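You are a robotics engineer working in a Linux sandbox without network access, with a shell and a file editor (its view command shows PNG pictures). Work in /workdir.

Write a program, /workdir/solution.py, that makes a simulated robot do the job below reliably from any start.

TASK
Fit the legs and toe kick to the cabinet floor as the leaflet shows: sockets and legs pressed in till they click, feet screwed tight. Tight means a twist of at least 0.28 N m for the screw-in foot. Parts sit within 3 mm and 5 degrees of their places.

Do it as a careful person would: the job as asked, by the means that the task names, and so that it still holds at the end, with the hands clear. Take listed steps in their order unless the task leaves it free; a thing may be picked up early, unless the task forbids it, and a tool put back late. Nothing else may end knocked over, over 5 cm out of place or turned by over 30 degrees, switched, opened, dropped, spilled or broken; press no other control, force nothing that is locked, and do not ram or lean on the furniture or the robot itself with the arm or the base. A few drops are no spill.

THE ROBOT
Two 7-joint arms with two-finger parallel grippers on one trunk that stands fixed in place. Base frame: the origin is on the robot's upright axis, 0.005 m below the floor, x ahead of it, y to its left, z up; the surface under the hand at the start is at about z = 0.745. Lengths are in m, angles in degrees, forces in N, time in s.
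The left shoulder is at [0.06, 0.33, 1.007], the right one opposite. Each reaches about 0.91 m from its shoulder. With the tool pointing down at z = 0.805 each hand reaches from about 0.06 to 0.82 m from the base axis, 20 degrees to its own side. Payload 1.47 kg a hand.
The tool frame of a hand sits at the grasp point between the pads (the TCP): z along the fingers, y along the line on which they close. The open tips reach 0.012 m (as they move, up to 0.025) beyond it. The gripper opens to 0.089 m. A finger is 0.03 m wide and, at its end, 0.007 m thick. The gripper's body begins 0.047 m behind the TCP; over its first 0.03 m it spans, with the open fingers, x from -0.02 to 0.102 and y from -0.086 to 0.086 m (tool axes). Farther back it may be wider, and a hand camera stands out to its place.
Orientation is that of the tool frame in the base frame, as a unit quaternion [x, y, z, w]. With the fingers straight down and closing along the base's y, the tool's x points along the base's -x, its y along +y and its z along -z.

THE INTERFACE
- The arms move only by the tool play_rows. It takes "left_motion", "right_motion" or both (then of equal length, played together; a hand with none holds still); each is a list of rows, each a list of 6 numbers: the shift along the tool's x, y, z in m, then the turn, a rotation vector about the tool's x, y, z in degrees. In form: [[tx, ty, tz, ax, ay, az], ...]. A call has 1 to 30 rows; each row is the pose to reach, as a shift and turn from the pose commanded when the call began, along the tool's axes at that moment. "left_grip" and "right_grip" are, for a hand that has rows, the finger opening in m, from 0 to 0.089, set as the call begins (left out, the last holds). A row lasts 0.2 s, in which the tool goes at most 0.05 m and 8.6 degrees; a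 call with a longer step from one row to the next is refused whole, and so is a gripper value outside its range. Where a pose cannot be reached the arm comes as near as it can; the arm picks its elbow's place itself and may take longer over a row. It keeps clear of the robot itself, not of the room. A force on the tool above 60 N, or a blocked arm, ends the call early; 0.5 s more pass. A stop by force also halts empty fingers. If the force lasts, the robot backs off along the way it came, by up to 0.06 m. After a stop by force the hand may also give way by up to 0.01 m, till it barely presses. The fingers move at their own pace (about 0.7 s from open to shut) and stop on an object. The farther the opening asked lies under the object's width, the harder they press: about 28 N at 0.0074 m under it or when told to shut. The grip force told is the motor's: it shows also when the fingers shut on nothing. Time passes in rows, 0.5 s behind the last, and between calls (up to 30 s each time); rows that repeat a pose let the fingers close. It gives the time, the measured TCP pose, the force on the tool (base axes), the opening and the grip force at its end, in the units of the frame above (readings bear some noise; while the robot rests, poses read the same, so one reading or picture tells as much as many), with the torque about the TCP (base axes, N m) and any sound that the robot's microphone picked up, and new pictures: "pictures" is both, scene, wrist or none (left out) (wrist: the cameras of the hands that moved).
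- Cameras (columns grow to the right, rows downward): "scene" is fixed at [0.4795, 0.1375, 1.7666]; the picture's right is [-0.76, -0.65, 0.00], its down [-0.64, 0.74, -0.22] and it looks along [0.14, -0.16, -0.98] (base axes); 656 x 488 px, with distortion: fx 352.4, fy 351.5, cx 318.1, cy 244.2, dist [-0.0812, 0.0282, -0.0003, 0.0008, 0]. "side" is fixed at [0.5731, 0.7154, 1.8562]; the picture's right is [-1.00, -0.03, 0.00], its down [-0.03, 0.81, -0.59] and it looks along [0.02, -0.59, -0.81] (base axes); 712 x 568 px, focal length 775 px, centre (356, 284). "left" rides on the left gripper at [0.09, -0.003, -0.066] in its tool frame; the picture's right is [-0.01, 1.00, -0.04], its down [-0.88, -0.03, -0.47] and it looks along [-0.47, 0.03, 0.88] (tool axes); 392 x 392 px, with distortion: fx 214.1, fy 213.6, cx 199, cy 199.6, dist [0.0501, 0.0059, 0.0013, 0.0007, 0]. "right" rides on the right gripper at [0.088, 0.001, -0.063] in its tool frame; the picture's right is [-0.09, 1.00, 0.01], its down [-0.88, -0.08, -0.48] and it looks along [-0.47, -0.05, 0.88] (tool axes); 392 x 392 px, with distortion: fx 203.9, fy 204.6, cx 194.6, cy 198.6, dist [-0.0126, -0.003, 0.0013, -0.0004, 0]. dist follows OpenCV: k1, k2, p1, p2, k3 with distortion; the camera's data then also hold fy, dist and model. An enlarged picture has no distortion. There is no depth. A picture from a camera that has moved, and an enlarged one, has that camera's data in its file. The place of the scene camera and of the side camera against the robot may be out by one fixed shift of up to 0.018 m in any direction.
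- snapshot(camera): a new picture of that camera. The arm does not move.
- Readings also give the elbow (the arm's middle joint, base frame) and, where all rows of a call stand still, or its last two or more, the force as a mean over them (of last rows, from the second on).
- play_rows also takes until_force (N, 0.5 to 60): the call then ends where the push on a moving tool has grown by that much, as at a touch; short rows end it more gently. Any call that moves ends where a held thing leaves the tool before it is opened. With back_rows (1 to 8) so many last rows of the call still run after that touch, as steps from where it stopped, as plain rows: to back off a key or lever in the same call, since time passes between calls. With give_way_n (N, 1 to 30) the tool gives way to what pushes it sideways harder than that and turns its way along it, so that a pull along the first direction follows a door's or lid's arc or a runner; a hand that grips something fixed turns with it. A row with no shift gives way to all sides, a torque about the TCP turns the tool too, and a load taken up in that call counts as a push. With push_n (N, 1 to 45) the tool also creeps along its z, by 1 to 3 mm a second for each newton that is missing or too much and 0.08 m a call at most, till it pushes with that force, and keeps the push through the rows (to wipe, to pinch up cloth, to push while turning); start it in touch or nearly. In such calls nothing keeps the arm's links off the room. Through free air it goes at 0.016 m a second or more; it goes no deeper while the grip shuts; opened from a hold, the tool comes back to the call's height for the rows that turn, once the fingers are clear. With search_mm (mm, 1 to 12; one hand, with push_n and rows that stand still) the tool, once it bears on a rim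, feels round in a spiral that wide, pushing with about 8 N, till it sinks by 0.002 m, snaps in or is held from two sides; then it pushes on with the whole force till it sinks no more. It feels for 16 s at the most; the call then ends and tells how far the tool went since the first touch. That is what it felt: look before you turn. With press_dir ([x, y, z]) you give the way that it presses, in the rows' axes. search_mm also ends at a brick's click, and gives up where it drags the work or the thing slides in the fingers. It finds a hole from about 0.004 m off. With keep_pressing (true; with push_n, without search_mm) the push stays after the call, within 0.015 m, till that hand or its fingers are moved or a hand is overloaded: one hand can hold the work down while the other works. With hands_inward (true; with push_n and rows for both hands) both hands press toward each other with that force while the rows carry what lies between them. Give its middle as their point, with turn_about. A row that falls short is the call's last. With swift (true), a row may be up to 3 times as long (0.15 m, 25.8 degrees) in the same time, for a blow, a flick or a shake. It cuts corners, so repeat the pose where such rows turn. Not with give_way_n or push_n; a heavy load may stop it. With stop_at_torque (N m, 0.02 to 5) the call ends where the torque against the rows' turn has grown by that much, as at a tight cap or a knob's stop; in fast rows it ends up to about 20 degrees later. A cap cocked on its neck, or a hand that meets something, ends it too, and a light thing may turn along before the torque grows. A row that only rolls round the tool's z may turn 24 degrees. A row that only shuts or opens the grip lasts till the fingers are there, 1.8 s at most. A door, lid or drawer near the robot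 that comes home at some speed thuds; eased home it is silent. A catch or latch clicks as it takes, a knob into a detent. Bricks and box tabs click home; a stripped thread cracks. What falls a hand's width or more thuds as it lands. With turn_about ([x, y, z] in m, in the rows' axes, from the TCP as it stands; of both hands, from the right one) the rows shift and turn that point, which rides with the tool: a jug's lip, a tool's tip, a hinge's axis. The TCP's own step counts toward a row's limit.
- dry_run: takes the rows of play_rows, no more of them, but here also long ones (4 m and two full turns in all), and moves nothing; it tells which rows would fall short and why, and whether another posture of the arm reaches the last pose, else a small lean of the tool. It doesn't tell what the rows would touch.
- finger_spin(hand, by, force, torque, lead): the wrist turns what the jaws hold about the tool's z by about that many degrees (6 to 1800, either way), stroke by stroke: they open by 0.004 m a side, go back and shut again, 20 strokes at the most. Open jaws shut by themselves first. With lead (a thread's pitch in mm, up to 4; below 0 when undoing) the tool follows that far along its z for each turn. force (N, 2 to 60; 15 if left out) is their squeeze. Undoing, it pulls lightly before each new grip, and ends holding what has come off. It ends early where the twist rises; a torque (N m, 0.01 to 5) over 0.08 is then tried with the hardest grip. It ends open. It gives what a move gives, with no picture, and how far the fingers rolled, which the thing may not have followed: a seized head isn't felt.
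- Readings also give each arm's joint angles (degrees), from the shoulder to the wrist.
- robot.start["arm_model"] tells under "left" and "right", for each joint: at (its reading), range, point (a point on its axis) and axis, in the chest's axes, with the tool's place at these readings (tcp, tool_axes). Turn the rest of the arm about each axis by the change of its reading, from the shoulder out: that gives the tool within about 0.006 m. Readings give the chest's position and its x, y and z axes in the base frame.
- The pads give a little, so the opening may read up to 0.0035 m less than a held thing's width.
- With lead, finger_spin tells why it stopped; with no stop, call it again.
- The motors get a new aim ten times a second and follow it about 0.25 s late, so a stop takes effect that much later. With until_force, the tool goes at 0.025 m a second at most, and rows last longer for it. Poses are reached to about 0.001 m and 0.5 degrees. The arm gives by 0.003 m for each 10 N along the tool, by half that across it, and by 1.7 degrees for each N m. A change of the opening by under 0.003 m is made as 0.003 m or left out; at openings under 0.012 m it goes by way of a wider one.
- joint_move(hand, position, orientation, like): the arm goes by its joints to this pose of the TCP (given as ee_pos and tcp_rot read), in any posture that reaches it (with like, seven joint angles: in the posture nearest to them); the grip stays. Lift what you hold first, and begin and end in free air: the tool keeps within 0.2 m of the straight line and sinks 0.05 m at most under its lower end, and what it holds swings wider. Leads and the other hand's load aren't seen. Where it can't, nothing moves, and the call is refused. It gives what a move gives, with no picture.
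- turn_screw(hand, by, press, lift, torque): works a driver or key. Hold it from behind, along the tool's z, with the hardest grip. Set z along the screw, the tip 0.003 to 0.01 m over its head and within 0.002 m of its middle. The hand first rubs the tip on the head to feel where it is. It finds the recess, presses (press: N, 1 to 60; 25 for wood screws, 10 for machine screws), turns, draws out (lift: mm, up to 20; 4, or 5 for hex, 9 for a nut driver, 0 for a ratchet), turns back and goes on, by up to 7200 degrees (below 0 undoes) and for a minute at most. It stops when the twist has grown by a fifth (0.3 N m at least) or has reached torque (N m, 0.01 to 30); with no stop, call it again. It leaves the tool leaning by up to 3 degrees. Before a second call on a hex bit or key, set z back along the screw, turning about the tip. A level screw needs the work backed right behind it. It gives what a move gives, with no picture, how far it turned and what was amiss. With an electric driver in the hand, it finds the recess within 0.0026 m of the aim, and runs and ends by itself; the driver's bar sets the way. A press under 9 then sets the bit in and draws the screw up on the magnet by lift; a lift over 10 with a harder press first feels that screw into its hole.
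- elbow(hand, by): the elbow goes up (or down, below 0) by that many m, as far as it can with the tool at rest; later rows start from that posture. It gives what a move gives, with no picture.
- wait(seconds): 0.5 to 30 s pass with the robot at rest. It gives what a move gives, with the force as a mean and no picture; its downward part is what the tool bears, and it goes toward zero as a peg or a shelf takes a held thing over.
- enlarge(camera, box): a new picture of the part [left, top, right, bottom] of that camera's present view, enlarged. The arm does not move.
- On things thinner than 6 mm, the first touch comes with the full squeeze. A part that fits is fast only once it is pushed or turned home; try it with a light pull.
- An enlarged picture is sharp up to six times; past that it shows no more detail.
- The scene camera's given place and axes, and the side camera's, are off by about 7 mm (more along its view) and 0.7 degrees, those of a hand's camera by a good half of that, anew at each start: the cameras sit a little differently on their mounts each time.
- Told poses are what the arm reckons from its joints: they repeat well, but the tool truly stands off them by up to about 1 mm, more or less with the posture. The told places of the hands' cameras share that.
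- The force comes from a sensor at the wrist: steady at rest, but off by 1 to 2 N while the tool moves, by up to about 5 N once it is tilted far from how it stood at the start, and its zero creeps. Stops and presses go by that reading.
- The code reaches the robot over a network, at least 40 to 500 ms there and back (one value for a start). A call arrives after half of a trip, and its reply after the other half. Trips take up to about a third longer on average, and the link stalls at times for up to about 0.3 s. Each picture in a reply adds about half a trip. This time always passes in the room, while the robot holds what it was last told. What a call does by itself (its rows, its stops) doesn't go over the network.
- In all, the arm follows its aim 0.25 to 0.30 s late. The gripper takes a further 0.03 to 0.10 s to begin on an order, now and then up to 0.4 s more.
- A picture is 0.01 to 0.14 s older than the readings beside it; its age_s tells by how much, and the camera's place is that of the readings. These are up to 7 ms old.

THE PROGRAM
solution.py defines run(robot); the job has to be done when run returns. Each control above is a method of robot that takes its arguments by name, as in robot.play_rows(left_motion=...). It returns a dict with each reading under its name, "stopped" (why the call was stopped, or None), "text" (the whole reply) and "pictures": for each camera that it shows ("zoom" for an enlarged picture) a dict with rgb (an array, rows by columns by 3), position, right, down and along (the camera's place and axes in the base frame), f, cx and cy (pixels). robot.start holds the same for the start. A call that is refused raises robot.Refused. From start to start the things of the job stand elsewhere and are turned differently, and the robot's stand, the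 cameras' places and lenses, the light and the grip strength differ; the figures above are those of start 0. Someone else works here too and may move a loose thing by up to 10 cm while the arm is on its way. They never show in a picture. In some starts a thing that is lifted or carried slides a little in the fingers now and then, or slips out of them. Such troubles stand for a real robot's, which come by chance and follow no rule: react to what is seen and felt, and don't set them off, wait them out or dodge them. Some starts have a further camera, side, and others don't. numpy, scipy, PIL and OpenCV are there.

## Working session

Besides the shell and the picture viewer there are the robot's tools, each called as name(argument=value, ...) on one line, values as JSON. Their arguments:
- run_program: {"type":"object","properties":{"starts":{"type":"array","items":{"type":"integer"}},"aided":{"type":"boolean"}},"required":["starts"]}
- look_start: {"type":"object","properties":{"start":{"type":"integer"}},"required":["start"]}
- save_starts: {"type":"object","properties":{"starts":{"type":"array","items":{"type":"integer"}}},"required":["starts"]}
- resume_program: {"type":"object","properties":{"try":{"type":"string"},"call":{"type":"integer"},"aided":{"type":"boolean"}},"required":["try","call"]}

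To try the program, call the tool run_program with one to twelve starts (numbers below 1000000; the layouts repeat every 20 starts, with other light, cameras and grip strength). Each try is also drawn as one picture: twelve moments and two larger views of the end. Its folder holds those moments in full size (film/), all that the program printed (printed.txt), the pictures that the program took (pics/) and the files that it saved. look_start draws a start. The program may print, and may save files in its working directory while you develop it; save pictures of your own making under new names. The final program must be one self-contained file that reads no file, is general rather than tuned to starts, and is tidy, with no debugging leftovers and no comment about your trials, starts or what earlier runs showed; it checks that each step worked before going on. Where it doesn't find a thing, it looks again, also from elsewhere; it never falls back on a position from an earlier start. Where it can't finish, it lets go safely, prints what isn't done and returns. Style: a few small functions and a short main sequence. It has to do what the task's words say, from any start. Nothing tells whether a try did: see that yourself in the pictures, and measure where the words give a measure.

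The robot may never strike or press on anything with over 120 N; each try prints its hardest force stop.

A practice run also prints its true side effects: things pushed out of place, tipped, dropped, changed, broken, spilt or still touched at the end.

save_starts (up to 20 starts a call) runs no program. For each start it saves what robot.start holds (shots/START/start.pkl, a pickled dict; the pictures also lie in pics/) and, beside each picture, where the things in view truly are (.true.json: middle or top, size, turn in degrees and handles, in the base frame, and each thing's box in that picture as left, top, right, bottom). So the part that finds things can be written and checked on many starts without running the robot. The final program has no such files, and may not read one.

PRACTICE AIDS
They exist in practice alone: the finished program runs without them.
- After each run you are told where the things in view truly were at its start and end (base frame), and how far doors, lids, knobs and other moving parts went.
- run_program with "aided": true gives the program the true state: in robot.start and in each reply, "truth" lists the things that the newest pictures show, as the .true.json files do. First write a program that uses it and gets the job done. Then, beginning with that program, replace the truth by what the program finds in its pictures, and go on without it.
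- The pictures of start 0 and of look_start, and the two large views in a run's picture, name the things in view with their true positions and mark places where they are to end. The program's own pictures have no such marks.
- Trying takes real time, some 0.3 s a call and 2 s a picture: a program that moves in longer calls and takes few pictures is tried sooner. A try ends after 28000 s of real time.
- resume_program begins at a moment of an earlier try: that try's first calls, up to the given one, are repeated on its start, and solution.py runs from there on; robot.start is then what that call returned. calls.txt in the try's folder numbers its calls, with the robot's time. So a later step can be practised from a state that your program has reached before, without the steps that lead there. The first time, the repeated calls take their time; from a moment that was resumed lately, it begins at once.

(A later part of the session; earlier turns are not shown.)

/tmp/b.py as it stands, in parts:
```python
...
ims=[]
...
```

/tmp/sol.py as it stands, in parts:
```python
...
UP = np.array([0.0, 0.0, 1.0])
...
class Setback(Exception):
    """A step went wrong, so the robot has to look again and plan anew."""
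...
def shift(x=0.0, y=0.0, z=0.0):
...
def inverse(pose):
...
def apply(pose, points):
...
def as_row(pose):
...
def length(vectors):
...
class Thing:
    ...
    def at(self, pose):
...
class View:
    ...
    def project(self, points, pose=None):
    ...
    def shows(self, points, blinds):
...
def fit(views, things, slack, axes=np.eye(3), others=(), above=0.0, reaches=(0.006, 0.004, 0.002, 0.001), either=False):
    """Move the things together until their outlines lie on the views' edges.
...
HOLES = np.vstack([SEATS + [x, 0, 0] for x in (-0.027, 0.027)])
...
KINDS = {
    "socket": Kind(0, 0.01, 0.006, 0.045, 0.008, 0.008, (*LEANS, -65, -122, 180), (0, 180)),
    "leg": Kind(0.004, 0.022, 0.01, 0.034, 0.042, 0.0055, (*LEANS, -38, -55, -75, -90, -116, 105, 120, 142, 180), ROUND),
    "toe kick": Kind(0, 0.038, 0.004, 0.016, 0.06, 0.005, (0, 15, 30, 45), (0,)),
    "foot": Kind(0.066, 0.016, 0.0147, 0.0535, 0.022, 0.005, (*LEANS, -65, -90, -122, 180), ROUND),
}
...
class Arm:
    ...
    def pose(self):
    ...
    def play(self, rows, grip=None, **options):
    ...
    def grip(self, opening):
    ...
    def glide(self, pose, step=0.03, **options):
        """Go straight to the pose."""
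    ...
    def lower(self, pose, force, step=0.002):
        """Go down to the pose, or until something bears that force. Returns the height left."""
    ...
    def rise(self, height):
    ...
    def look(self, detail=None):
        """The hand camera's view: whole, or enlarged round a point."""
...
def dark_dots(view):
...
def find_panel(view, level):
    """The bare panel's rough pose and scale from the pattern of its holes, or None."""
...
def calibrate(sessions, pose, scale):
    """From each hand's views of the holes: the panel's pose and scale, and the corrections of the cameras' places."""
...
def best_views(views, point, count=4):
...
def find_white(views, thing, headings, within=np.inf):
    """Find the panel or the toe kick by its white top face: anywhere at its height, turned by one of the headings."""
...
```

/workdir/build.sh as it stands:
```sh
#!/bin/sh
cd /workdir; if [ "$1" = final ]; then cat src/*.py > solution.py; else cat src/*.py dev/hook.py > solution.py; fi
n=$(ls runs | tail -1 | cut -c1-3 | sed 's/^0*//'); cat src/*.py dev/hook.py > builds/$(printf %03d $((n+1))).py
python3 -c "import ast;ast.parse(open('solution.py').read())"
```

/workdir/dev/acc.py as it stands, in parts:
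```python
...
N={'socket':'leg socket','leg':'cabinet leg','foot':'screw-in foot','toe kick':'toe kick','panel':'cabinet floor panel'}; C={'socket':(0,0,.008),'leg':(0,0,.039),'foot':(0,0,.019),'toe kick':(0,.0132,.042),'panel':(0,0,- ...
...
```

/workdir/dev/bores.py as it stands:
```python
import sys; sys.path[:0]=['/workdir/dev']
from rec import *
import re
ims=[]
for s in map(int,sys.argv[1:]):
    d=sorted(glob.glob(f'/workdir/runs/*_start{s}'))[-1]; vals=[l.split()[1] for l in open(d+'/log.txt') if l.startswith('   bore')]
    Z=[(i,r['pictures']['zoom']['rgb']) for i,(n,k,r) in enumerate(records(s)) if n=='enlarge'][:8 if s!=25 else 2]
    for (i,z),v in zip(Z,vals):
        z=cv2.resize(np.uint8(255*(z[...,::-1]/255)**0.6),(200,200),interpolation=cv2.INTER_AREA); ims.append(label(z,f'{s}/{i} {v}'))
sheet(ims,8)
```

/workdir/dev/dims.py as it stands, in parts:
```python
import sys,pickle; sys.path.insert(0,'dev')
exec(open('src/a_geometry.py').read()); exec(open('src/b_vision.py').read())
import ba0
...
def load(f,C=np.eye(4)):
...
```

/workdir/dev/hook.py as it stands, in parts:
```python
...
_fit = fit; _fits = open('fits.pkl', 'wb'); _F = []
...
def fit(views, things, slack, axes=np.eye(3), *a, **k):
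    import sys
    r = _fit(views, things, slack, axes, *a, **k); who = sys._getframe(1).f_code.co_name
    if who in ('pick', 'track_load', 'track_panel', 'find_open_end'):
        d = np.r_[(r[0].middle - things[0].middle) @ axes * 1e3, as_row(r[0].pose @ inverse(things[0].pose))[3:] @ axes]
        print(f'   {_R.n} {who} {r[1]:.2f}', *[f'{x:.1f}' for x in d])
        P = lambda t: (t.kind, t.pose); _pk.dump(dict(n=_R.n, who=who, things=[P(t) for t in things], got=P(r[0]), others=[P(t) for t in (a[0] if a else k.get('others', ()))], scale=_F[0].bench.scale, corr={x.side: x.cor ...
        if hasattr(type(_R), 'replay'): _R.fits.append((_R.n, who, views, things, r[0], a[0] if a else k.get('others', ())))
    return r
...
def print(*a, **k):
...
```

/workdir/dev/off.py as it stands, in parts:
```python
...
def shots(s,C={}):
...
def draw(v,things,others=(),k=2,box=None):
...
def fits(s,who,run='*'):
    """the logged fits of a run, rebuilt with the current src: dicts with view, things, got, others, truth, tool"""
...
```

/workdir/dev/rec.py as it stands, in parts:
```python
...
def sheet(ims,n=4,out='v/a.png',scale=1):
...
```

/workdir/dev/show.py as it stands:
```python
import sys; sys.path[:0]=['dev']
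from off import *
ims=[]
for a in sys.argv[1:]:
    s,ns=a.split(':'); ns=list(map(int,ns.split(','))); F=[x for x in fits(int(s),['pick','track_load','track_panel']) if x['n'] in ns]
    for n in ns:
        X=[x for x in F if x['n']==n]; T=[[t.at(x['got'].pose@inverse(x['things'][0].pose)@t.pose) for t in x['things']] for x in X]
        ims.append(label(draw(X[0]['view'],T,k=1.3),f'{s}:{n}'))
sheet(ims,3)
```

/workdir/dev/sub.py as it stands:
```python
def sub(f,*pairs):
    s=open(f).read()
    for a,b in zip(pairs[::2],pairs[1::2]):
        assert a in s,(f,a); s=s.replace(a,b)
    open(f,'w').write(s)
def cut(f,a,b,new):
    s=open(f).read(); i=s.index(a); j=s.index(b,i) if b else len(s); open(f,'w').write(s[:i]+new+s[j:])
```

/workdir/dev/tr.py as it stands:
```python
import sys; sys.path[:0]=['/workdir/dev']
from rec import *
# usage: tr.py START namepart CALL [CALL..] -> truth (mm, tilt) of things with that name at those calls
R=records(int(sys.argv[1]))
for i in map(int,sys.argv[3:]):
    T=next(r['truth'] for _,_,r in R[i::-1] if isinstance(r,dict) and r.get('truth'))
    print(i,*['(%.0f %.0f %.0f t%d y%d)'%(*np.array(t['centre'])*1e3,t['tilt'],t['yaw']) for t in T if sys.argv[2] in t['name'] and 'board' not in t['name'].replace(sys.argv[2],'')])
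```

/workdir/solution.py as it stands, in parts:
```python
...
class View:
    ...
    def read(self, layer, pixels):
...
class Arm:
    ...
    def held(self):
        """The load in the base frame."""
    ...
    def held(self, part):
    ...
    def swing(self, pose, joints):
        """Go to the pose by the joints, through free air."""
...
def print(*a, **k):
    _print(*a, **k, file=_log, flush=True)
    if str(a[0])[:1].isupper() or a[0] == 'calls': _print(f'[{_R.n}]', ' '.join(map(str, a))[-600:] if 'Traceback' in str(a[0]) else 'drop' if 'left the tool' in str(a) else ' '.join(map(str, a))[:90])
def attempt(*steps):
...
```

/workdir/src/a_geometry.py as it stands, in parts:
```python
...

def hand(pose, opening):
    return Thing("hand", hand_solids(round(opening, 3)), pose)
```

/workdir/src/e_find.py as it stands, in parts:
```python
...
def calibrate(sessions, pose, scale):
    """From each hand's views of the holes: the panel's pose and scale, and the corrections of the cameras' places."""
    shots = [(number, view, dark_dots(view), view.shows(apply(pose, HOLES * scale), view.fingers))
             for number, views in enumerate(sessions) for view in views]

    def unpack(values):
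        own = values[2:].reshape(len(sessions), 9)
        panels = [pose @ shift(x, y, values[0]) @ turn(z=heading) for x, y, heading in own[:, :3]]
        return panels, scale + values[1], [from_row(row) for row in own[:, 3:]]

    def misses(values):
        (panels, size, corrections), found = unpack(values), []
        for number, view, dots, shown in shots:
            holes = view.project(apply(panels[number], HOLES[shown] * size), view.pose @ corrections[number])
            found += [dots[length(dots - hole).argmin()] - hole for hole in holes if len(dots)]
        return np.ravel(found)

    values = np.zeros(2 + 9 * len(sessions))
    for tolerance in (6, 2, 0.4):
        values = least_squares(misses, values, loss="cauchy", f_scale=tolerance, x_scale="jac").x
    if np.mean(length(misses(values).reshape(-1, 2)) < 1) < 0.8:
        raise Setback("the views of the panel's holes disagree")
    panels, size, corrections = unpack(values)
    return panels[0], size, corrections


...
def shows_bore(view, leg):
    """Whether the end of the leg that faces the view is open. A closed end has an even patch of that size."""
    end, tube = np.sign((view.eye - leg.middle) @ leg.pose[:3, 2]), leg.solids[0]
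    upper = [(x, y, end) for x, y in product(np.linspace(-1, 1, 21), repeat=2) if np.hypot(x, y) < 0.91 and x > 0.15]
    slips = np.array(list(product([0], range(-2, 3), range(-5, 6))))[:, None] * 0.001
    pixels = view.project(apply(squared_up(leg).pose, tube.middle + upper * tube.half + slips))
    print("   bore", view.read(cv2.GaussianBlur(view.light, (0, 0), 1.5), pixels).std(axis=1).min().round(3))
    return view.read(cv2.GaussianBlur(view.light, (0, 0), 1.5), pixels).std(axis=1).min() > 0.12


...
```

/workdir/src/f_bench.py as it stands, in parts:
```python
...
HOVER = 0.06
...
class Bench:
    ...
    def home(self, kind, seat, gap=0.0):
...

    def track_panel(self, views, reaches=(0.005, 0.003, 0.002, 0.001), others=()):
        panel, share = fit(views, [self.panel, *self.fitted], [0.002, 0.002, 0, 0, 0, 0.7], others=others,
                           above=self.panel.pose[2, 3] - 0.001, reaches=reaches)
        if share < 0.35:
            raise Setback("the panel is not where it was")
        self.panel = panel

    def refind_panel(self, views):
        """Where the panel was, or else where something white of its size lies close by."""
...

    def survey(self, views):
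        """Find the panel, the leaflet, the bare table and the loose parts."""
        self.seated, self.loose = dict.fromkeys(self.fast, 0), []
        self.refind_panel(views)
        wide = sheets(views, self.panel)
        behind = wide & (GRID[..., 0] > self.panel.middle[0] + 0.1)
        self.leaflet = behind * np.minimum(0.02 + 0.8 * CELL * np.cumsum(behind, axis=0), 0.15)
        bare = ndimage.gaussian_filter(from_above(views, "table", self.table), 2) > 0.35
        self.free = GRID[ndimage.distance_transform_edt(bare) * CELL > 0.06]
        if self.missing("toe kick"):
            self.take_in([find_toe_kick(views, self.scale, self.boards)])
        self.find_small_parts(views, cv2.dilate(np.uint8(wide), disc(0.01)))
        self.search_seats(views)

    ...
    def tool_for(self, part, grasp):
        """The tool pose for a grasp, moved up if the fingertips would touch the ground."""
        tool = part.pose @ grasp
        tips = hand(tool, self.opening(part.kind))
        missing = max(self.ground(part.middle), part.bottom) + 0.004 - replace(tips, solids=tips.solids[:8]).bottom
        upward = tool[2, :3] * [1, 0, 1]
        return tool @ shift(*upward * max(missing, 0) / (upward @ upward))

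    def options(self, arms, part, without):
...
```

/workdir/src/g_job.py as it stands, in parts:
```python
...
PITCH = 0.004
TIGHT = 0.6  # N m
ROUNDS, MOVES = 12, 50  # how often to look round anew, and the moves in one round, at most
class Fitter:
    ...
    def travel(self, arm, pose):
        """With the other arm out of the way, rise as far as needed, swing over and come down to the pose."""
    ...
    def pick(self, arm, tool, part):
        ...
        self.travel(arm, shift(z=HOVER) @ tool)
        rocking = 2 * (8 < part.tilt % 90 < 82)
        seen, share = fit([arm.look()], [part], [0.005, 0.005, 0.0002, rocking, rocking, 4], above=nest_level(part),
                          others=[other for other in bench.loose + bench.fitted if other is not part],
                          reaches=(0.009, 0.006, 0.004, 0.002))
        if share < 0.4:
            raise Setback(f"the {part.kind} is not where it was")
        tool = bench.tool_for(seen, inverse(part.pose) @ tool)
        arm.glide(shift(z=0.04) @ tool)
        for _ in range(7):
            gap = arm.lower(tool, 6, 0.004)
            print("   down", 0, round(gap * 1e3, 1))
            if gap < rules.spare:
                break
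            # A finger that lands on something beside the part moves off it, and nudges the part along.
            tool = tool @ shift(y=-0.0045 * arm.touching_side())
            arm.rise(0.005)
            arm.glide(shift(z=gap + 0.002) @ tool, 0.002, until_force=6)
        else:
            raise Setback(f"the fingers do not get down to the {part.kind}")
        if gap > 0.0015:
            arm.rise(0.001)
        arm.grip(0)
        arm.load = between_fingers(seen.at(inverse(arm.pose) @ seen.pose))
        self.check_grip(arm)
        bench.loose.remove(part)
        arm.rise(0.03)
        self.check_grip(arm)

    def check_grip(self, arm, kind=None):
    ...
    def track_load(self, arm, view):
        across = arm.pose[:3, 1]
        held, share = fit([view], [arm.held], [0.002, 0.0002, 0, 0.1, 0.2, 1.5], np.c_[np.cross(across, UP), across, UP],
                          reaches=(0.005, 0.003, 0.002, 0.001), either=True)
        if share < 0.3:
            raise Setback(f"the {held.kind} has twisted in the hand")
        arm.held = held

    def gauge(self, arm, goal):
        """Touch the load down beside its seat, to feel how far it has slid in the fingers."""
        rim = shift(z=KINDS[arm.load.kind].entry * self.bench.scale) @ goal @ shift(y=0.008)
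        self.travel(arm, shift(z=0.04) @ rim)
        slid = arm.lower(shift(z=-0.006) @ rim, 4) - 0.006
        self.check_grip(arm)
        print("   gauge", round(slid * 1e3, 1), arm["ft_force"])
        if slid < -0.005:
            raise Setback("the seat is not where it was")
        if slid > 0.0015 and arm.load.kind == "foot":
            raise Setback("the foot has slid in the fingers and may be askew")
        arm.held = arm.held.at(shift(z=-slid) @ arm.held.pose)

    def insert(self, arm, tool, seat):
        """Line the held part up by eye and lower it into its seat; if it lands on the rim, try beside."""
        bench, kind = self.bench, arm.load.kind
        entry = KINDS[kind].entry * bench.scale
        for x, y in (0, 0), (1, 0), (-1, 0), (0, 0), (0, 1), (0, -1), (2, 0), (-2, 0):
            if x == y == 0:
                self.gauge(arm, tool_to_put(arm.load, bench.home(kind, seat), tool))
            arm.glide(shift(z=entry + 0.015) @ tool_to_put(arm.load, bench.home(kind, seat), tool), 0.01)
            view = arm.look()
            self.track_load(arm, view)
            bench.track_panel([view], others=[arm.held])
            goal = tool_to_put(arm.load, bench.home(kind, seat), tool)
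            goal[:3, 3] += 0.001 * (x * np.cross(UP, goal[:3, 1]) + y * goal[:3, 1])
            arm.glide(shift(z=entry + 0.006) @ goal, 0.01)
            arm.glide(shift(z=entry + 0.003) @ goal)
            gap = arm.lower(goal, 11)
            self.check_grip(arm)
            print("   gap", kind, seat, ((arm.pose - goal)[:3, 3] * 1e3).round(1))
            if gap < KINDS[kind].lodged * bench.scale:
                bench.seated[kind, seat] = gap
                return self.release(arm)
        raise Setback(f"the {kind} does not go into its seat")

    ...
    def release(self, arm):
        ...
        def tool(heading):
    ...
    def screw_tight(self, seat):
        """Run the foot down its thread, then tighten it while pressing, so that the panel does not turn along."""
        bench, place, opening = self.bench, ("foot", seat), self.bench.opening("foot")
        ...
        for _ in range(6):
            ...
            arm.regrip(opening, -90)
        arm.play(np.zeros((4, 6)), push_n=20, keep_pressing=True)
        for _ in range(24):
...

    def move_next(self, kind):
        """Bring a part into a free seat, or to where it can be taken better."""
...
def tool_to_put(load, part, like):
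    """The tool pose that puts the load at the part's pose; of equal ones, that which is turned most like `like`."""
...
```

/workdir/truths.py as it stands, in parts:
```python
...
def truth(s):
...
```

View /workdir/v/a.png

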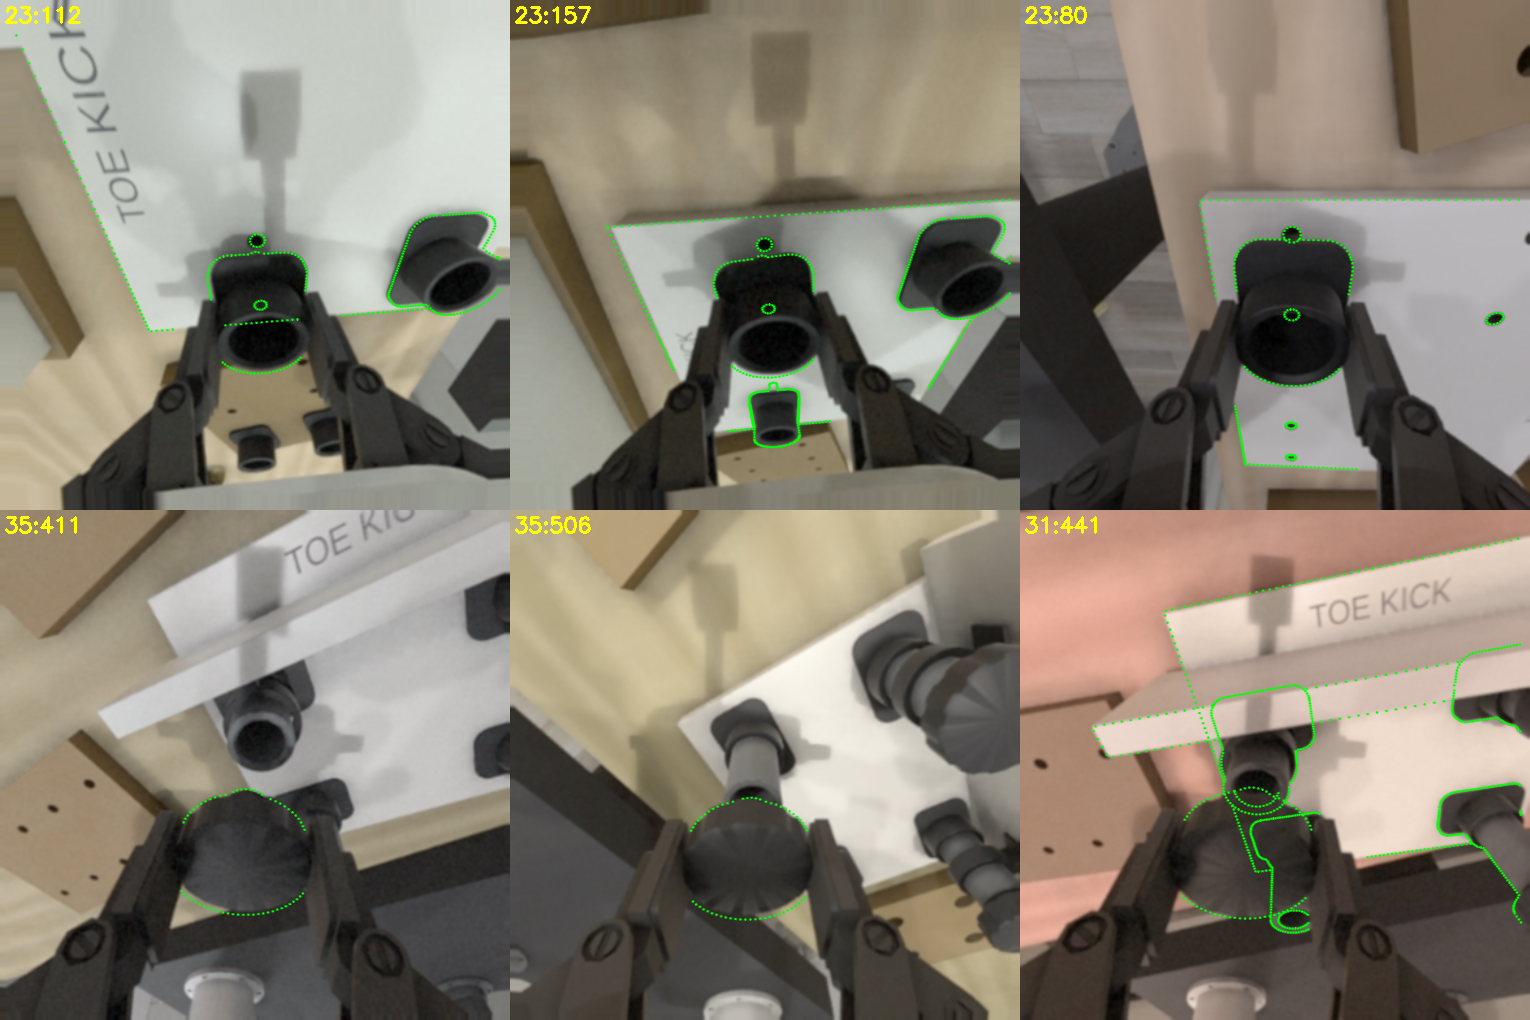

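```bash
cd /workdir
for d in runs/020_*; do echo -n "${d#*start} "; awk '/tighten/{s=s" "int($2*100+.5)} !/tighten/{if(s!=""){n++; if(n==2)print s}; s=""}' $d/log.txt; done
python3 dev/acc.py 31 330 490 | grep -v "^3[89]" | head -12
cat > dev/t11.py <<'E'
import sys; sys.path[:0]=['dev']
from off import *
for s in map(int,sys.argv[1:]):
    V=shots(s)[:19]; g=find_panel(V[0],0.763); S=[V[1:10],V[10:19]]; t=[t for t in truth(s) if 'panel' in t['name']][0]
    P,sc,C=calibrate(S,*g)
    print(s,'dz %.1f'%((P[2,3]-0.009*sc-t['centre'][2])*1e3),'dL %.1f'%(sc*266.6-t['size'][0]*1e3),*[(as_row(c)*[1e3,1e3,1e3,1,1,1]).round(1) for c in C])
    for vs,c in zip(S,C):
        p,k,(c,)=calibrate([vs],*g); o=[]
        for v in vs:
            H=apply(p,HOLES*k); H=H[v.shows(H,v.fingers)]; D=dark_dots(v)
            o.append('%d:%.2f'%(len(H),np.median([length(D-h).min() for h in v.project(H,v.pose@c)])) if len(H) and len(D) else '-')
        print('    alone',((p[:3,3]-[0,0,0.009*k]-t['centre'])*1e3).round(1),'dL %.1f'%(k*266.6-t['size'][0]*1e3),(as_row(c)*[1e3,1e3,1e3,1,1,1]).round(1),*o)
E
python3 dev/t11.py 23 31 36 2>&1 | cut -c1-200 | tail -12
```

```text
22  19 23 26 29 31 33 33 77
23  18 21 24 26 29 31 31 73
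31  19 20 23 26 28 29 30 72
33  23 28 30 35 38 38 39 51 61
34  20 22 25 26 27 26 47 65
35  17 20 21 24 27 26 23 50 51 63
36  16 19 21 24 23 23 122
37  18 21 22 23 23 46 77
38  21 23 25 29 31 31 31 116
39  22 26 28 30 30 30 109
333 _load toe  prior -1.2 -0.0 -0.6 y0.3 | fit -0.3 0.3 -0.7 y0.5
333 panel pane prior 0.6 -0.6 -1.1 y-0.3 | fit -0.4 -0.6 -1.1 y-0.3
342 pick foot prior 0.7 -0.8 -2.9 | fit -0.5 -1.2 -2.8
350 _load foot prior -0.3 -1.3 -0.4 | fit 1.1 -1.1 -0.4
350 panel pane prior 0.1 -0.7 -1.1 y-0.3 | fit 0.5 -0.5 -1.1 y-0.1
432 pick foot prior 0.9 -0.3 -4.2 | fit -2.5 -1.0 -4.0
441 _load foot prior -2.5 -0.7 -1.1 | fit 0.9 -0.6 -1.1
441 panel pane prior -1.1 -1.9 -1.1 y-0.2 | fit 0.6 -1.1 -1.1 y-0.3
479 pick foot prior 1.3 0.3 -4.4 | fit -1.9 1.0 -4.2
489 _load foot prior -1.9 0.3 -0.5 | fit -0.6 0.4 -0.5
489 panel pane prior -0.6 -2.0 -1.1 y0.7 | fit -0.5 0.2 -1.1 y0.3
23 dz -0.2 dL -0.4 [ 0.  -0.   4.9  0.   0.2  0. ] [ 1.6 -4.4  1.2 -0.5 -0.3  0.1]
    alone [-1.2 -0.4  0.2] dL -0.1 [0.  0.1 4.4 0.  0.2 0. ] 7:0.15 1:0.61 7:0.08 4:0.13 8:0.14 8:0.08 8:0.16 6:0.17 8:0.12
Traceback (most recent call last):
  File "/workdir/dev/t11.py", line 8, in <module>
    p,k,(c,)=calibrate([vs],*g); o=[]
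             ~~~~~~~~~^^^^^^^^^
  File "/tmp/sol.py", line 599, in calibrate
    raise Setback("the views of the panel's holes disagree")
off.Setback: the views of the panel's holes disagree
```

```bash
cd /workdir && cat > dev/t11.py <<'E'
import sys; sys.path[:0]=['dev']
from off import *
for s in map(int,sys.argv[1:]):
    V=shots(s)[:19]; g=find_panel(V[0],0.763); S=[V[1:10],V[10:19]]; t=[t for t in truth(s) if 'panel' in t['name']][0]
    P,sc,C=calibrate(S,*g)
    print(s,'dz %.1f'%((P[2,3]-0.009*sc-t['centre'][2])*1e3),'dL %.1f'%(sc*266.6-t['size'][0]*1e3)); ims=[]
    for vs,c in zip(S,C):
        o=[]
        for v in vs:
            H=apply(P,HOLES*sc); H=H[v.shows(H,v.fingers)]; D=dark_dots(v); U=v.project(H,v.pose@c)
            o.append('%d:%.1f'%(len(H),np.median([length(D-h).min() for h in U])) if len(H) and len(D) else '-')
            im=draw(v,[],k=1)
            for u in D: cv2.circle(im,tuple(np.int32(u)),7,(0,0,255))
            for u in U: cv2.circle(im,tuple(np.int32(u)),10,(0,255,0))
            ims.append(im)
        print('   ',vs[0].side,vs[-1].side,(as_row(c)*[1e3,1e3,1e3,1,1,1]).round(1),*o)
sheet(ims[9:],5,scale=0.7)
E
rm -f v/a.png; python3 dev/t11.py 31 36 23 2>&1 | cut -c1-200 | tail -12; python3 - <<'E'
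import pickle
for s in (23,31,36):
    S=pickle.load(open(f'/workdir/shots/{s}/start.pkl','rb'))
    print(s,{k:v for k,v in S['pictures']['left'].items() if k in('f','fy','cx','cy','dist','model')})
E
```

```text
31 dz -1.1 dL -0.2
    right right [-0.7  0.6  5.8  0.8 -0.2 -0. ] 7:0.6 1:0.4 7:43.5 5:0.4 8:0.3 8:0.2 8:0.4 6:0.5 8:0.2
    left left [0.1 0.1 3.5 0.  0.1 0.1] 7:0.5 2:0.3 6:0.5 4:0.5 8:0.5 8:0.4 8:0.3 7:0.9 8:0.2
36 dz -1.3 dL 0.3
    right right [ 3.6  1.8 -1.5  0.2  0.1  0.3] 6:0.2 1:0.1 4:0.2 4:0.1 8:0.2 8:0.2 8:0.1 8:0.2 8:0.1
    left left [-0.7  0.2 12.1 -0.2  0.1  0.1] 5:0.2 - 6:14.7 4:0.1 8:0.2 8:0.3 8:0.2 8:0.3 8:0.3
23 dz -0.2 dL -0.4
    right right [ 0.  -0.   4.9  0.   0.2  0. ] 7:0.2 1:0.5 7:0.1 4:0.2 8:0.1 8:0.1 8:0.1 6:0.2 8:0.2
    left left [ 1.6 -4.4  1.2 -0.5 -0.3  0.1] 7:0.4 2:27.5 8:34.1 5:0.9 8:0.5 8:0.6 8:0.5 8:0.5 8:0.9
23 {'f': 172.0, 'cx': 198.6, 'cy': 191.8, 'fy': 171.6, 'dist': array([ 0.0499, -0.0033,  0.0009, -0.0015,  0.    ]), 'model': 'radial'}
31 {'f': 225.3, 'cx': 206.3, 'cy': 191.5, 'fy': 226.4, 'dist': array([ 0.0044, -0.0058, -0.0002, -0.0001,  0.    ]), 'model': 'radial'}
36 {'f': 197.5, 'cx': 201.0, 'cy': 204.0, 'fy': 197.4, 'dist': array([ 0.0325, -0.0156, -0.0007,  0.0012,  0.    ]), 'model': 'radial'}
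```

View /workdir/v/a.png

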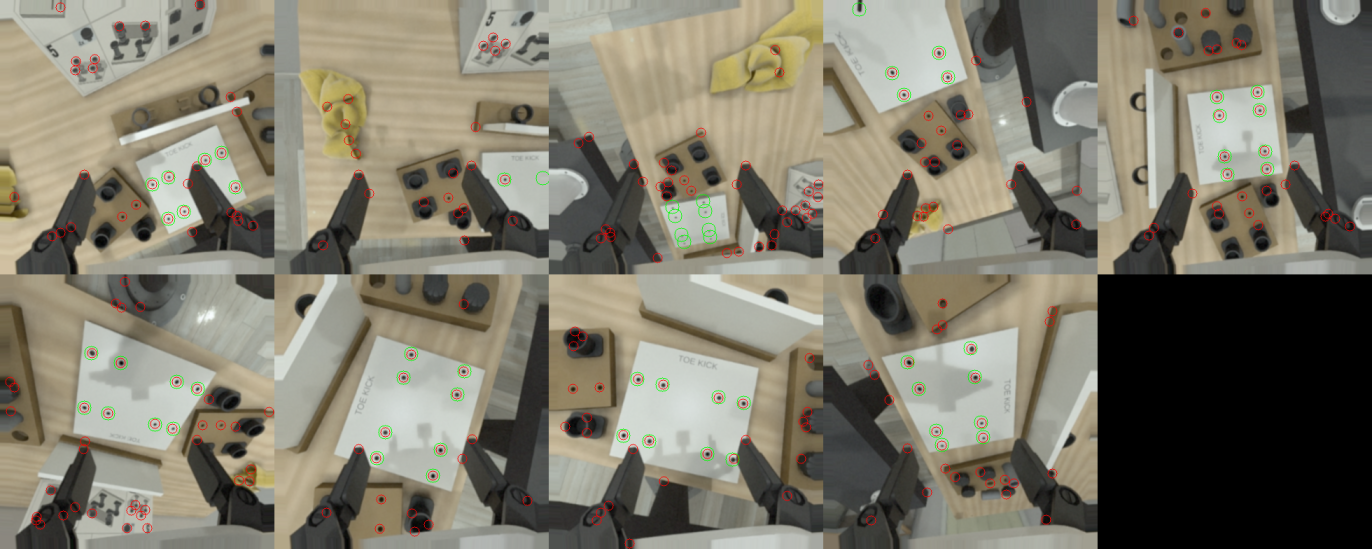

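```bash
cd /workdir && sed -i 's/< 1) < 0.8:/< 1) < 0.6:/' src/e_find.py && cat > dev/t12.py <<'E'
import sys; sys.path[:0]=['dev']
from acc import *
def e(x,th):
    c=apply(th.pose,np.array(C[th.kind])*x['scale']); T=[t for t in x['truth'] if t['name']==N[th.kind]]
    t=min(T,key=lambda t:length(t['centre']-c)); ac=x['tool'][:3,1]
    return np.r_[(c-t['centre'])@np.c_[np.cross(UP,ac),ac]*1e3,(np.degrees(np.arctan2(th.pose[1,0],th.pose[0,0]))-t['yaw']+90)%180-90]
VAR={'old':([.002,.0002,0,.1,.2,1.5],(.005,.003,.002,.001)),'yaw5':([.002,.0002,0,.1,.2,5],(.005,.004,.003,.002,.002,.001)),
 'y1':([.002,.001,0,.1,.2,5],(.005,.004,.003,.002,.002,.001)),'y2':([.003,.002,0,.1,.2,5],(.005,.004,.003,.002,.002,.001)),'y2w':([.003,.002,0,.1,.2,5],(.005,.004,.003,.003,.002))}
out=[]
for s,run in eval(sys.argv[1]):
    F=list(fits(s,['track_load','track_panel'],run))
    for x,p in zip(F,F[1:]):
        if x['who']!='track_load' or p['n']!=x['n']: continue
        try:
            ac=x['tool'][:3,1]; ax=np.c_[np.cross(ac,UP),ac,UP]; ep=e(p,p['got']); o={}
            for k,(sl,re) in VAR.items():
                g,sh=fit([x['view']],x['things'],sl,ax,reaches=re,either=True); o[k]=np.r_[e(x,g)-ep,sh]
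            out.append((s,x['n'],g.kind,o))
        except ValueError: pass
pickle.dump(out,open(f'/tmp/t12_{sys.argv[2]}.pkl','wb'))
E
python3 dev/t12.py "[(s,'020') for s in (22,23,31,33,34,35,36,37)]" a & python3 dev/t12.py "[(s,'020') for s in (38,39)]+[(s,'019') for s in (26,27,28,29,30,32)]" b; wait; cat > dev/t12b.py <<'E'
import pickle,numpy as np
np.set_printoptions(precision=2,suppress=True)
O=sum((pickle.load(open(f'/tmp/t12_{a}.pkl','rb')) for a in 'ab'),[])
for kind in 'socket','leg','toe kick','foot':
    for k in O[0][3]:
        E=np.array([o[3][k] for o in O if o[2]==kind]); n=3 if kind in('socket','toe kick') else 2
        print(kind,len(E),k,'mean',E[:,:n].mean(0),'rms',np.sqrt((E[:,:n]**2).mean(0)),'max',np.abs(E[:,:n]).max(0),'share',E[:,3].min().round(2))
E
python3 dev/t12b.py
```

```text
socket 85 old mean [-0.43 -0.03 -0.1 ] rms [0.73 0.76 1.11] max [1.85 2.58 4.23] share 0.4
socket 85 yaw5 mean [-0.42 -0.01  0.03] rms [0.73 0.77 1.  ] max [1.85 2.63 2.82] share 0.42
socket 85 y1 mean [-0.46  0.08  0.18] rms [0.75 0.69 0.7 ] max [1.83 1.67 1.82] share 0.47
socket 85 y2 mean [-0.45  0.13  0.25] rms [0.75 0.72 0.81] max [1.83 1.66 1.98] share 0.47
socket 85 y2w mean [-0.39  0.16  0.29] rms [0.72 0.72 0.79] max [1.73 2.57 1.93] share 0.59
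leg 60 old mean [ 0.78 -0.06] rms [1.19 0.59] max [2.96 1.26] share 0.44
leg 60 yaw5 mean [ 0.81 -0.06] rms [1.25 0.59] max [3.09 1.27] share 0.43
leg 60 y1 mean [ 0.76 -0.05] rms [1.15 0.58] max [2.66 1.44] share 0.52
leg 60 y2 mean [ 0.75 -0.04] rms [1.16 0.59] max [2.79 1.45] share 0.52
leg 60 y2w mean [ 0.84 -0.05] rms [1.25 0.58] max [2.81 1.44] share 0.57
toe kick 14 old mean [ 0.04 -0.02  0.01] rms [0.43 0.45 0.36] max [1.01 0.93 0.8 ] share 0.49
toe kick 14 yaw5 mean [ 0.03 -0.01 -0.  ] rms [0.42 0.47 0.33] max [1.   1.07 0.6 ] share 0.51
toe kick 14 y1 mean [ 0.04  0.   -0.01] rms [0.42 0.56 0.34] max [0.98 1.22 0.65] share 0.51
toe kick 14 y2 mean [ 0.05  0.   -0.01] rms [0.42 0.56 0.34] max [0.99 1.23 0.65] share 0.51
toe kick 14 y2w mean [0.06 0.01 0.  ] rms [0.44 0.54 0.35] max [1.   1.13 0.68] share 0.62
foot 55 old mean [ 0.63 -0.16] rms [0.93 0.58] max [2.4  1.32] share 0.33
foot 55 yaw5 mean [ 0.63 -0.15] rms [0.94 0.58] max [2.63 1.32] share 0.3
foot 55 y1 mean [ 0.62 -0.09] rms [0.91 0.66] max [2.4  1.77] share 0.38
foot 55 y2 mean [ 0.63 -0.08] rms [0.93 0.69] max [2.4  1.83] share 0.37
foot 55 y2w mean [ 0.52 -0.11] rms [0.86 0.71] max [2.43 1.84] share 0.46
```

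```bash
cd /workdir && python3 - <<'E'
import sys; sys.path[:0]=['dev']
from sub import *
cut('src/f_bench.py','    def track_panel(','    def survey(','''    def track_panel(self, views, others=(), elsewhere=()):
        """Fit the panel and what is on it to the views, from where it was and from other poses."""
        matches = [fit(views, [thing.at(pose @ inverse(self.panel.pose) @ thing.pose) for thing in (self.panel, *self.fitted)],
                       np.array([0.002, 0.002, 0, 0, 0, 0.7]) * (1 + len(wide)), others=others,
                       above=pose[2, 3] - 0.001, reaches=(*wide, 0.005, 0.003, 0.002, 0.001))
                   for pose in (self.panel.pose, *elsewhere) for wide in ((), (0.015, 0.009))]
        panel, share = max(matches, key=itemgetter(1))
        if share < 0.35:
            raise Setback("the panel is not where it was")
        self.panel = panel

''')
sub('src/f_bench.py','''        self.refind_panel(views)
''','''        white = find_white(views, self.panel, range(-30, 31, 2), within=0.12)
        self.track_panel(best_views(views, self.panel.middle), elsewhere=[white.pose])
''')
sub('src/g_job.py','[0.002, 0.0002, 0, 0.1, 0.2, 1.5]','[0.002, 0.001, 0, 0.1, 0.2, 5]','reaches=(0.005, 0.003, 0.002, 0.001), either','reaches=(0.005, 0.004, 0.003, 0.002, 0.002, 0.001), either',
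'self.gauge(arm, tool_to_put(arm.load, bench.home(kind, seat), tool))','self.gauge(arm, tool, seat)',
'TIGHT = 0.6  # N m','TIGHT, HARD_STOP = 0.36, 0.55  # N m: the twist asked for plus the sensor\'s error, and one that shows the thread\'s end')
cut('src/g_job.py','    def gauge(','        self.check_grip(arm)\n        print("   gauge"','''    def gauge(self, arm, tool, seat):
        """Touch the load down beside its seat, to feel how far it has slid in the fingers."""
        bench, kind = self.bench, arm.load.kind

        def over_rim(height):
            return tool_to_put(arm.load, bench.home(kind, seat, KINDS[kind].entry * bench.scale + height), tool) @ shift(y=0.008)

        self.travel(arm, over_rim(0.04))
        bench.track_panel([arm.look()], [arm.held])
        arm.glide(over_rim(0.035))
        slid = arm.lower(over_rim(-0.008), 4) - 0.008
''')
sub('src/g_job.py','if slid < -0.005:','if slid < -0.007:')
cut('src/g_job.py','        arm.play(np.zeros((4, 6)), push_n=20','    def move_next','''        arm.play(np.zeros((4, 6)), push_n=24, keep_pressing=True)
        twists = np.zeros(1)
        while len(twists) < 22 and twists[-1] < HARD_STOP and np.sum(twists > TIGHT) < 6:
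            arm.play(np.outer([1.5, 2.5, 2.5], degree), push_n=24, keep_pressing=True)
            twists = np.r_[twists, arm["moment"][2]]
            print("   tighten", twists[-1], arm["ft_force"])
        arm.play(np.zeros((3, 6)), push_n=1)
        arm.grip(opening)
        arm.rise(0.04)
        if twists.max() <= TIGHT or bench.seated[place] > 0.003:
            raise Setback("the foot is not screwed down tight")

''')
sub('dev/hook.py',"    r = _fit(views, things, slack, axes, *a, **k); who = sys._getframe(1).f_code.co_name","    r = _fit(views, things, slack, axes, *a, **k); who = sys._getframe(1).f_code.co_name\n    if who[0] == '<': who = sys._getframe(2).f_code.co_name")
E
sed -i 's/\[:8 if s!=25 else 2\]/[:8]/' dev/bores.py; rm -f v/a.png; python3 dev/bores.py 31 33; sed -n '/^\[170/,/Setback/p' runs/020_start33/log.txt | cut -c1-100; python3 dev/tr.py 33 "cabinet leg" 170 177 178 179 183 194 195; python3 dev/calls.py 33 178 195 | cut -c1-90 | sed -n '1,3p;16,18p';  python3 dev/tr.py 31 "cabinet leg" 167 173
```

```text
[170 t=292] left leg [ 0.6478 -0.2046] -> None tilts 33 15
   176 pick 0.81 -0.7 0.4 -0.1 0.0 -0.0 0.8
   down 0 17.9
   side 0.06446605214590448 [0.2 1.1 4.2]
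   down 0 8.5
   side 0.10019691138987455 [1.1 1.8 5.2]
   down 0 8.0
   side 0.09180918795768266 [0.9 0.9 4.3]
   down 0 5.6
   side 0.10851871269317506 [1.  1.3 4.4]
   down 0 -0.2
Setback: the leg is not properly in the hand
170 (521 -122 792 t0 y116) (516 -218 792 t0 y-4) (647 -204 764 t90 y101) (674 -131 764 t90 y-69)
177 (521 -122 792 t0 y116) (516 -218 792 t0 y-4) (647 -204 764 t90 y101) (674 -131 764 t90 y-69) (858 -15 879 t0 y-88)
178 (521 -122 792 t0 y116) (516 -218 792 t0 y-4) (647 -204 764 t90 y101) (674 -131 764 t90 y-69) (858 -15 879 t0 y-88)
179 (521 -122 792 t0 y116) (516 -218 792 t0 y-4) (647 -204 764 t90 y101) (674 -131 764 t90 y-69) (858 -15 879 t0 y-88)
183 (521 -122 792 t0 y116) (516 -218 792 t0 y-4) (647 -204 764 t90 y-170) (674 -131 764 t90 y-69) (858 -15 879 t0 y-88)
194 (521 -122 792 t0 y116) (516 -218 792 t0 y-4) (653 -205 764 t90 y-179) (678 -129 764 t90 y21) (858 -15 879 t0 y-88)
195 (521 -122 792 t0 y116) (516 -218 792 t0 y-4) (672 -206 764 t90 y177) (703 -118 765 t90 y25) (858 -15 879 t0 y-88)
178 play_ l t=321 12 {'force': 6} [ 627.8 -183.4  807.3] tilt33 F [1.8 0.3 1.2] w49.3  nd)
179 play_ l t=322 2  [ 627.2 -183.6  806.6] tilt33 F [0.2 1.1 4.2] w49.7  
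180 play_ l t=323 1  [ 626.9 -183.4  807.9] tilt33 F [1.7 0.2 0.8] w49.3  
193 play_ l t=340 4 {'force': 6} [ 643.  -178.8  806.4] tilt33 F [1.8 0.1 0.8] w49.3  
194 play_ l t=341 3 {'force': 6} [ 643.5 -180.1  798.2] tilt33 F [ 2.4 -0.1  0.9] w49.3  
195 play_ l t=342 1 {'grip': 0.0} [ 643.4 -180.2  798.1] tilt33 F [1.8 0.3 0.8] w0.0  
167 (533 -204 782 t0 y97) (519 -290 782 t0 y-116) (712 -241 756 t90 y-11) (683 -364 756 t90 y-101)
173 (533 -204 782 t0 y97) (519 -290 782 t0 y-116) (712 -241 756 t90 y-11) (724 -327 756 t90 y165)
```

View /workdir/v/a.png

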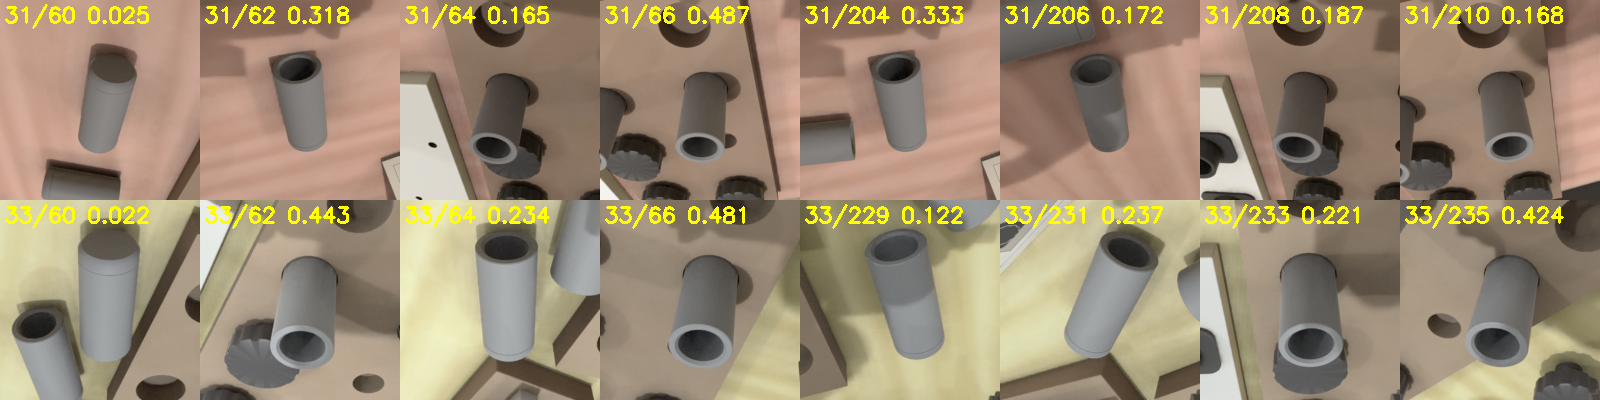

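```bash
cd /workdir && python3 - <<'E'
import sys; sys.path[:0]=['dev']
from sub import *
sub('src/e_find.py','.min() > 0.12','.min() > 0.09')
sub('src/a_geometry.py','def hand(pose','''def raised(tool, height):
    """The tool pose moved up by that height, but not along the line on which the fingers close."""
    upward = tool[2, :3] * [1, 0, 1]
    return tool @ shift(*upward * height / (upward @ upward))


def hand(pose''')
sub('src/f_bench.py','''        upward = tool[2, :3] * [1, 0, 1]
        return tool @ shift(*upward * max(missing, 0) / (upward @ upward))
''','''        return raised(tool, max(missing, 0))
''')
sub('src/g_job.py','arm.glide(shift(z=0.04) @ tool)','arm.glide(raised(tool, 0.04))','arm.glide(shift(z=gap + 0.002) @ tool,','arm.glide(raised(tool, gap + 0.002),',
'''        self.release(arm)
        arm.rise(HOVER)''','''        self.release(arm)
        arm.glide(raised(arm.pose, 0.045))''')
E
cat > dev/drops.py <<'E'
import sys,pickle,glob,numpy as np
def recs(f):
    f=open(f,'rb')
    while True:
        try: yield pickle.load(f)
        except EOFError: return
for f in sorted(sum([glob.glob(f'/workdir/runs/{int(a):03d}_*/rec.pkl') for a in sys.argv[1:]],[])):
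    R=[(n,k,{a:b for a,b in r.items() if a!='pictures'} if isinstance(r,dict) else {}) for n,k,r in recs(f)]
    for i,(n,k,r) in enumerate(R):
        if 'left the tool' in str(r.get('stopped')):
            h=k.get('hand') or ('left' if 'left_motion' in k else 'right'); g=next(j for j in range(i,0,-1) if R[j][1].get(h+'_grip')==0)
            p0,p=np.array(R[g][2][h+'_ee_pos']),np.array(r[h+'_ee_pos']); T=lambda j:[t for t in R[j][2].get('truth') or [] if 'board' not in t['name'] and 'panel' not in t['name']]
            t0=min(T(g),key=lambda t:np.linalg.norm(t['centre']-p0)); O=[t['centre'] for t in T(g) if t is not t0]
            t1=min((t for t in T(min(i+3,len(R)-1)) if t['name']==t0['name'] and np.linalg.norm(np.array(O+[[0,0,0]])-t['centre'],axis=1).min()>.005),key=lambda t:np.linalg.norm(t['centre']-p),default=t0)
            print(f.split('/')[-2],i,'call+%d'%(i-g),n[:4],t0['name'].split()[-1],'hand',((p-p0)*1e3).round(),'part',((np.array(t1['centre'])-t0['centre'])*1e3).round(),t0['tilt'],'->',t1['tilt'])
E
python3 dev/drops.py 17 18 19 20 | head -20; python3 - <<'E'
import sys; sys.path[:0]=['/workdir']
from truths import truth
print([ (t['name'],t['size'],t['foot_top_z']) for s in (23,22) for t in truth(s) if 'toe' in t['name']])
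E
```

```text
017_start22 173 call+2 play leg hand [  0.   0. 129.] part [32. -5.  0.] 90 -> 90
018_start0 93 call+2 join socket hand [-125. -121.   27.] part [-115. -113.    7.] 0 -> 0
018_start0 202 call+1 play leg hand [ 0.  1. 30.] part [-9.  3.  0.] 90 -> 90
019_start22 267 call+1 play leg hand [-1. -0. 30.] part [-16.   7.   0.] 90 -> 90
019_start26 183 call+2 play leg hand [ -0.   0. 109.] part [-14. -26.   0.] 90 -> 90
019_start28 162 call+2 play leg hand [  0.   1. 129.] part [-49. -22.   0.] 90 -> 90
019_start28 210 call+2 play leg hand [ -1.  -0. 122.] part [-61. -14.   0.] 90 -> 90
020_start22 127 call+4 join socket hand [  72. -418.   48.] part [  71. -421.    6.] 0 -> 0
020_start22 206 call+4 join socket hand [-138. -397.   48.] part [-136. -397.    6.] 0 -> 0
020_start38 164 call+2 play leg hand [  0.  -0. 181.] part [ 65. 100.   0.] 90 -> 90
020_start38 380 call+1 play foot hand [-0. -0. 30.] part [1. 1. 0.] 0 -> 0
[('toe kick', [0.304, 0.071, 0.084], [0.752, 0.837]), ('toe kick parts board', [0.321, 0.09, 0.036], [0.73, 0.766]), ('toe kick', [0.284, 0.066, 0.079], [0.77, 0.849]), ('toe kick parts board', [0.3, 0.084, 0.034], [0.749, 0.783])]
```

```bash
cd /workdir && cat > dev/chaos.py <<'E'

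# practice only: let go of parts on the way, to rehearse the recovery
ROUNDS = 14
_call = Arm.call; _C = dict(rng=None, left=None, n=0)
def _chaos(self, control, **k):
    rng = _C['rng'] = _C['rng'] or np.random.default_rng(int(abs(_R.start['right_ee_pos'][0]) * 1e4) + _SEED)
    if self.load is None: _C['left'] = None
    elif _C['left'] is None: _C['left'] = int(rng.integers(2, 5)) if rng.random() < _P.get(self.load.kind, 0) and _C.get(self.load.kind, 0) < _MAX[self.load.kind] else -1
    if _C['left'] and _C['left'] > 0:
        _C['left'] -= 1
        if _C['left'] == 0:
            f = rng.uniform(0.2, 1); m = self.side + '_motion'; _C[self.load.kind] = _C.get(self.load.kind, 0) + 1
            if m in k: _call(self, control, **{**k, m: (np.array(k[m]) * f).tolist()})
            else: self.swing(self['joint angles'] * (1 - f) + np.array(k['like']) * f)
            print('   chaos', self.load.kind, self.held.middle, round((self.held.bottom - _F[0].bench.table) * 1e3))
            self.grip(self.opening + 0.004); self.play(np.zeros((3, 6))); self.grip(0)
            raise Setback('left the tool')
    return _call(self, control, **k)
Arm.call = _chaos
E
./build.sh; cat dev/chaos.py >> solution.py; echo "_SEED=0; _P={'socket':.5,'leg':.3,'foot':.6}; _MAX={'socket':3,'leg':2,'foot':3}" >> solution.py; sed -i "s/'drop' if 'left the tool' in str(a)/'drop' if 'left the tool' in str(a)/" solution.py; python3 -c "import ast;ast.parse(open('solution.py').read())"
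```

```text
(no output)
```

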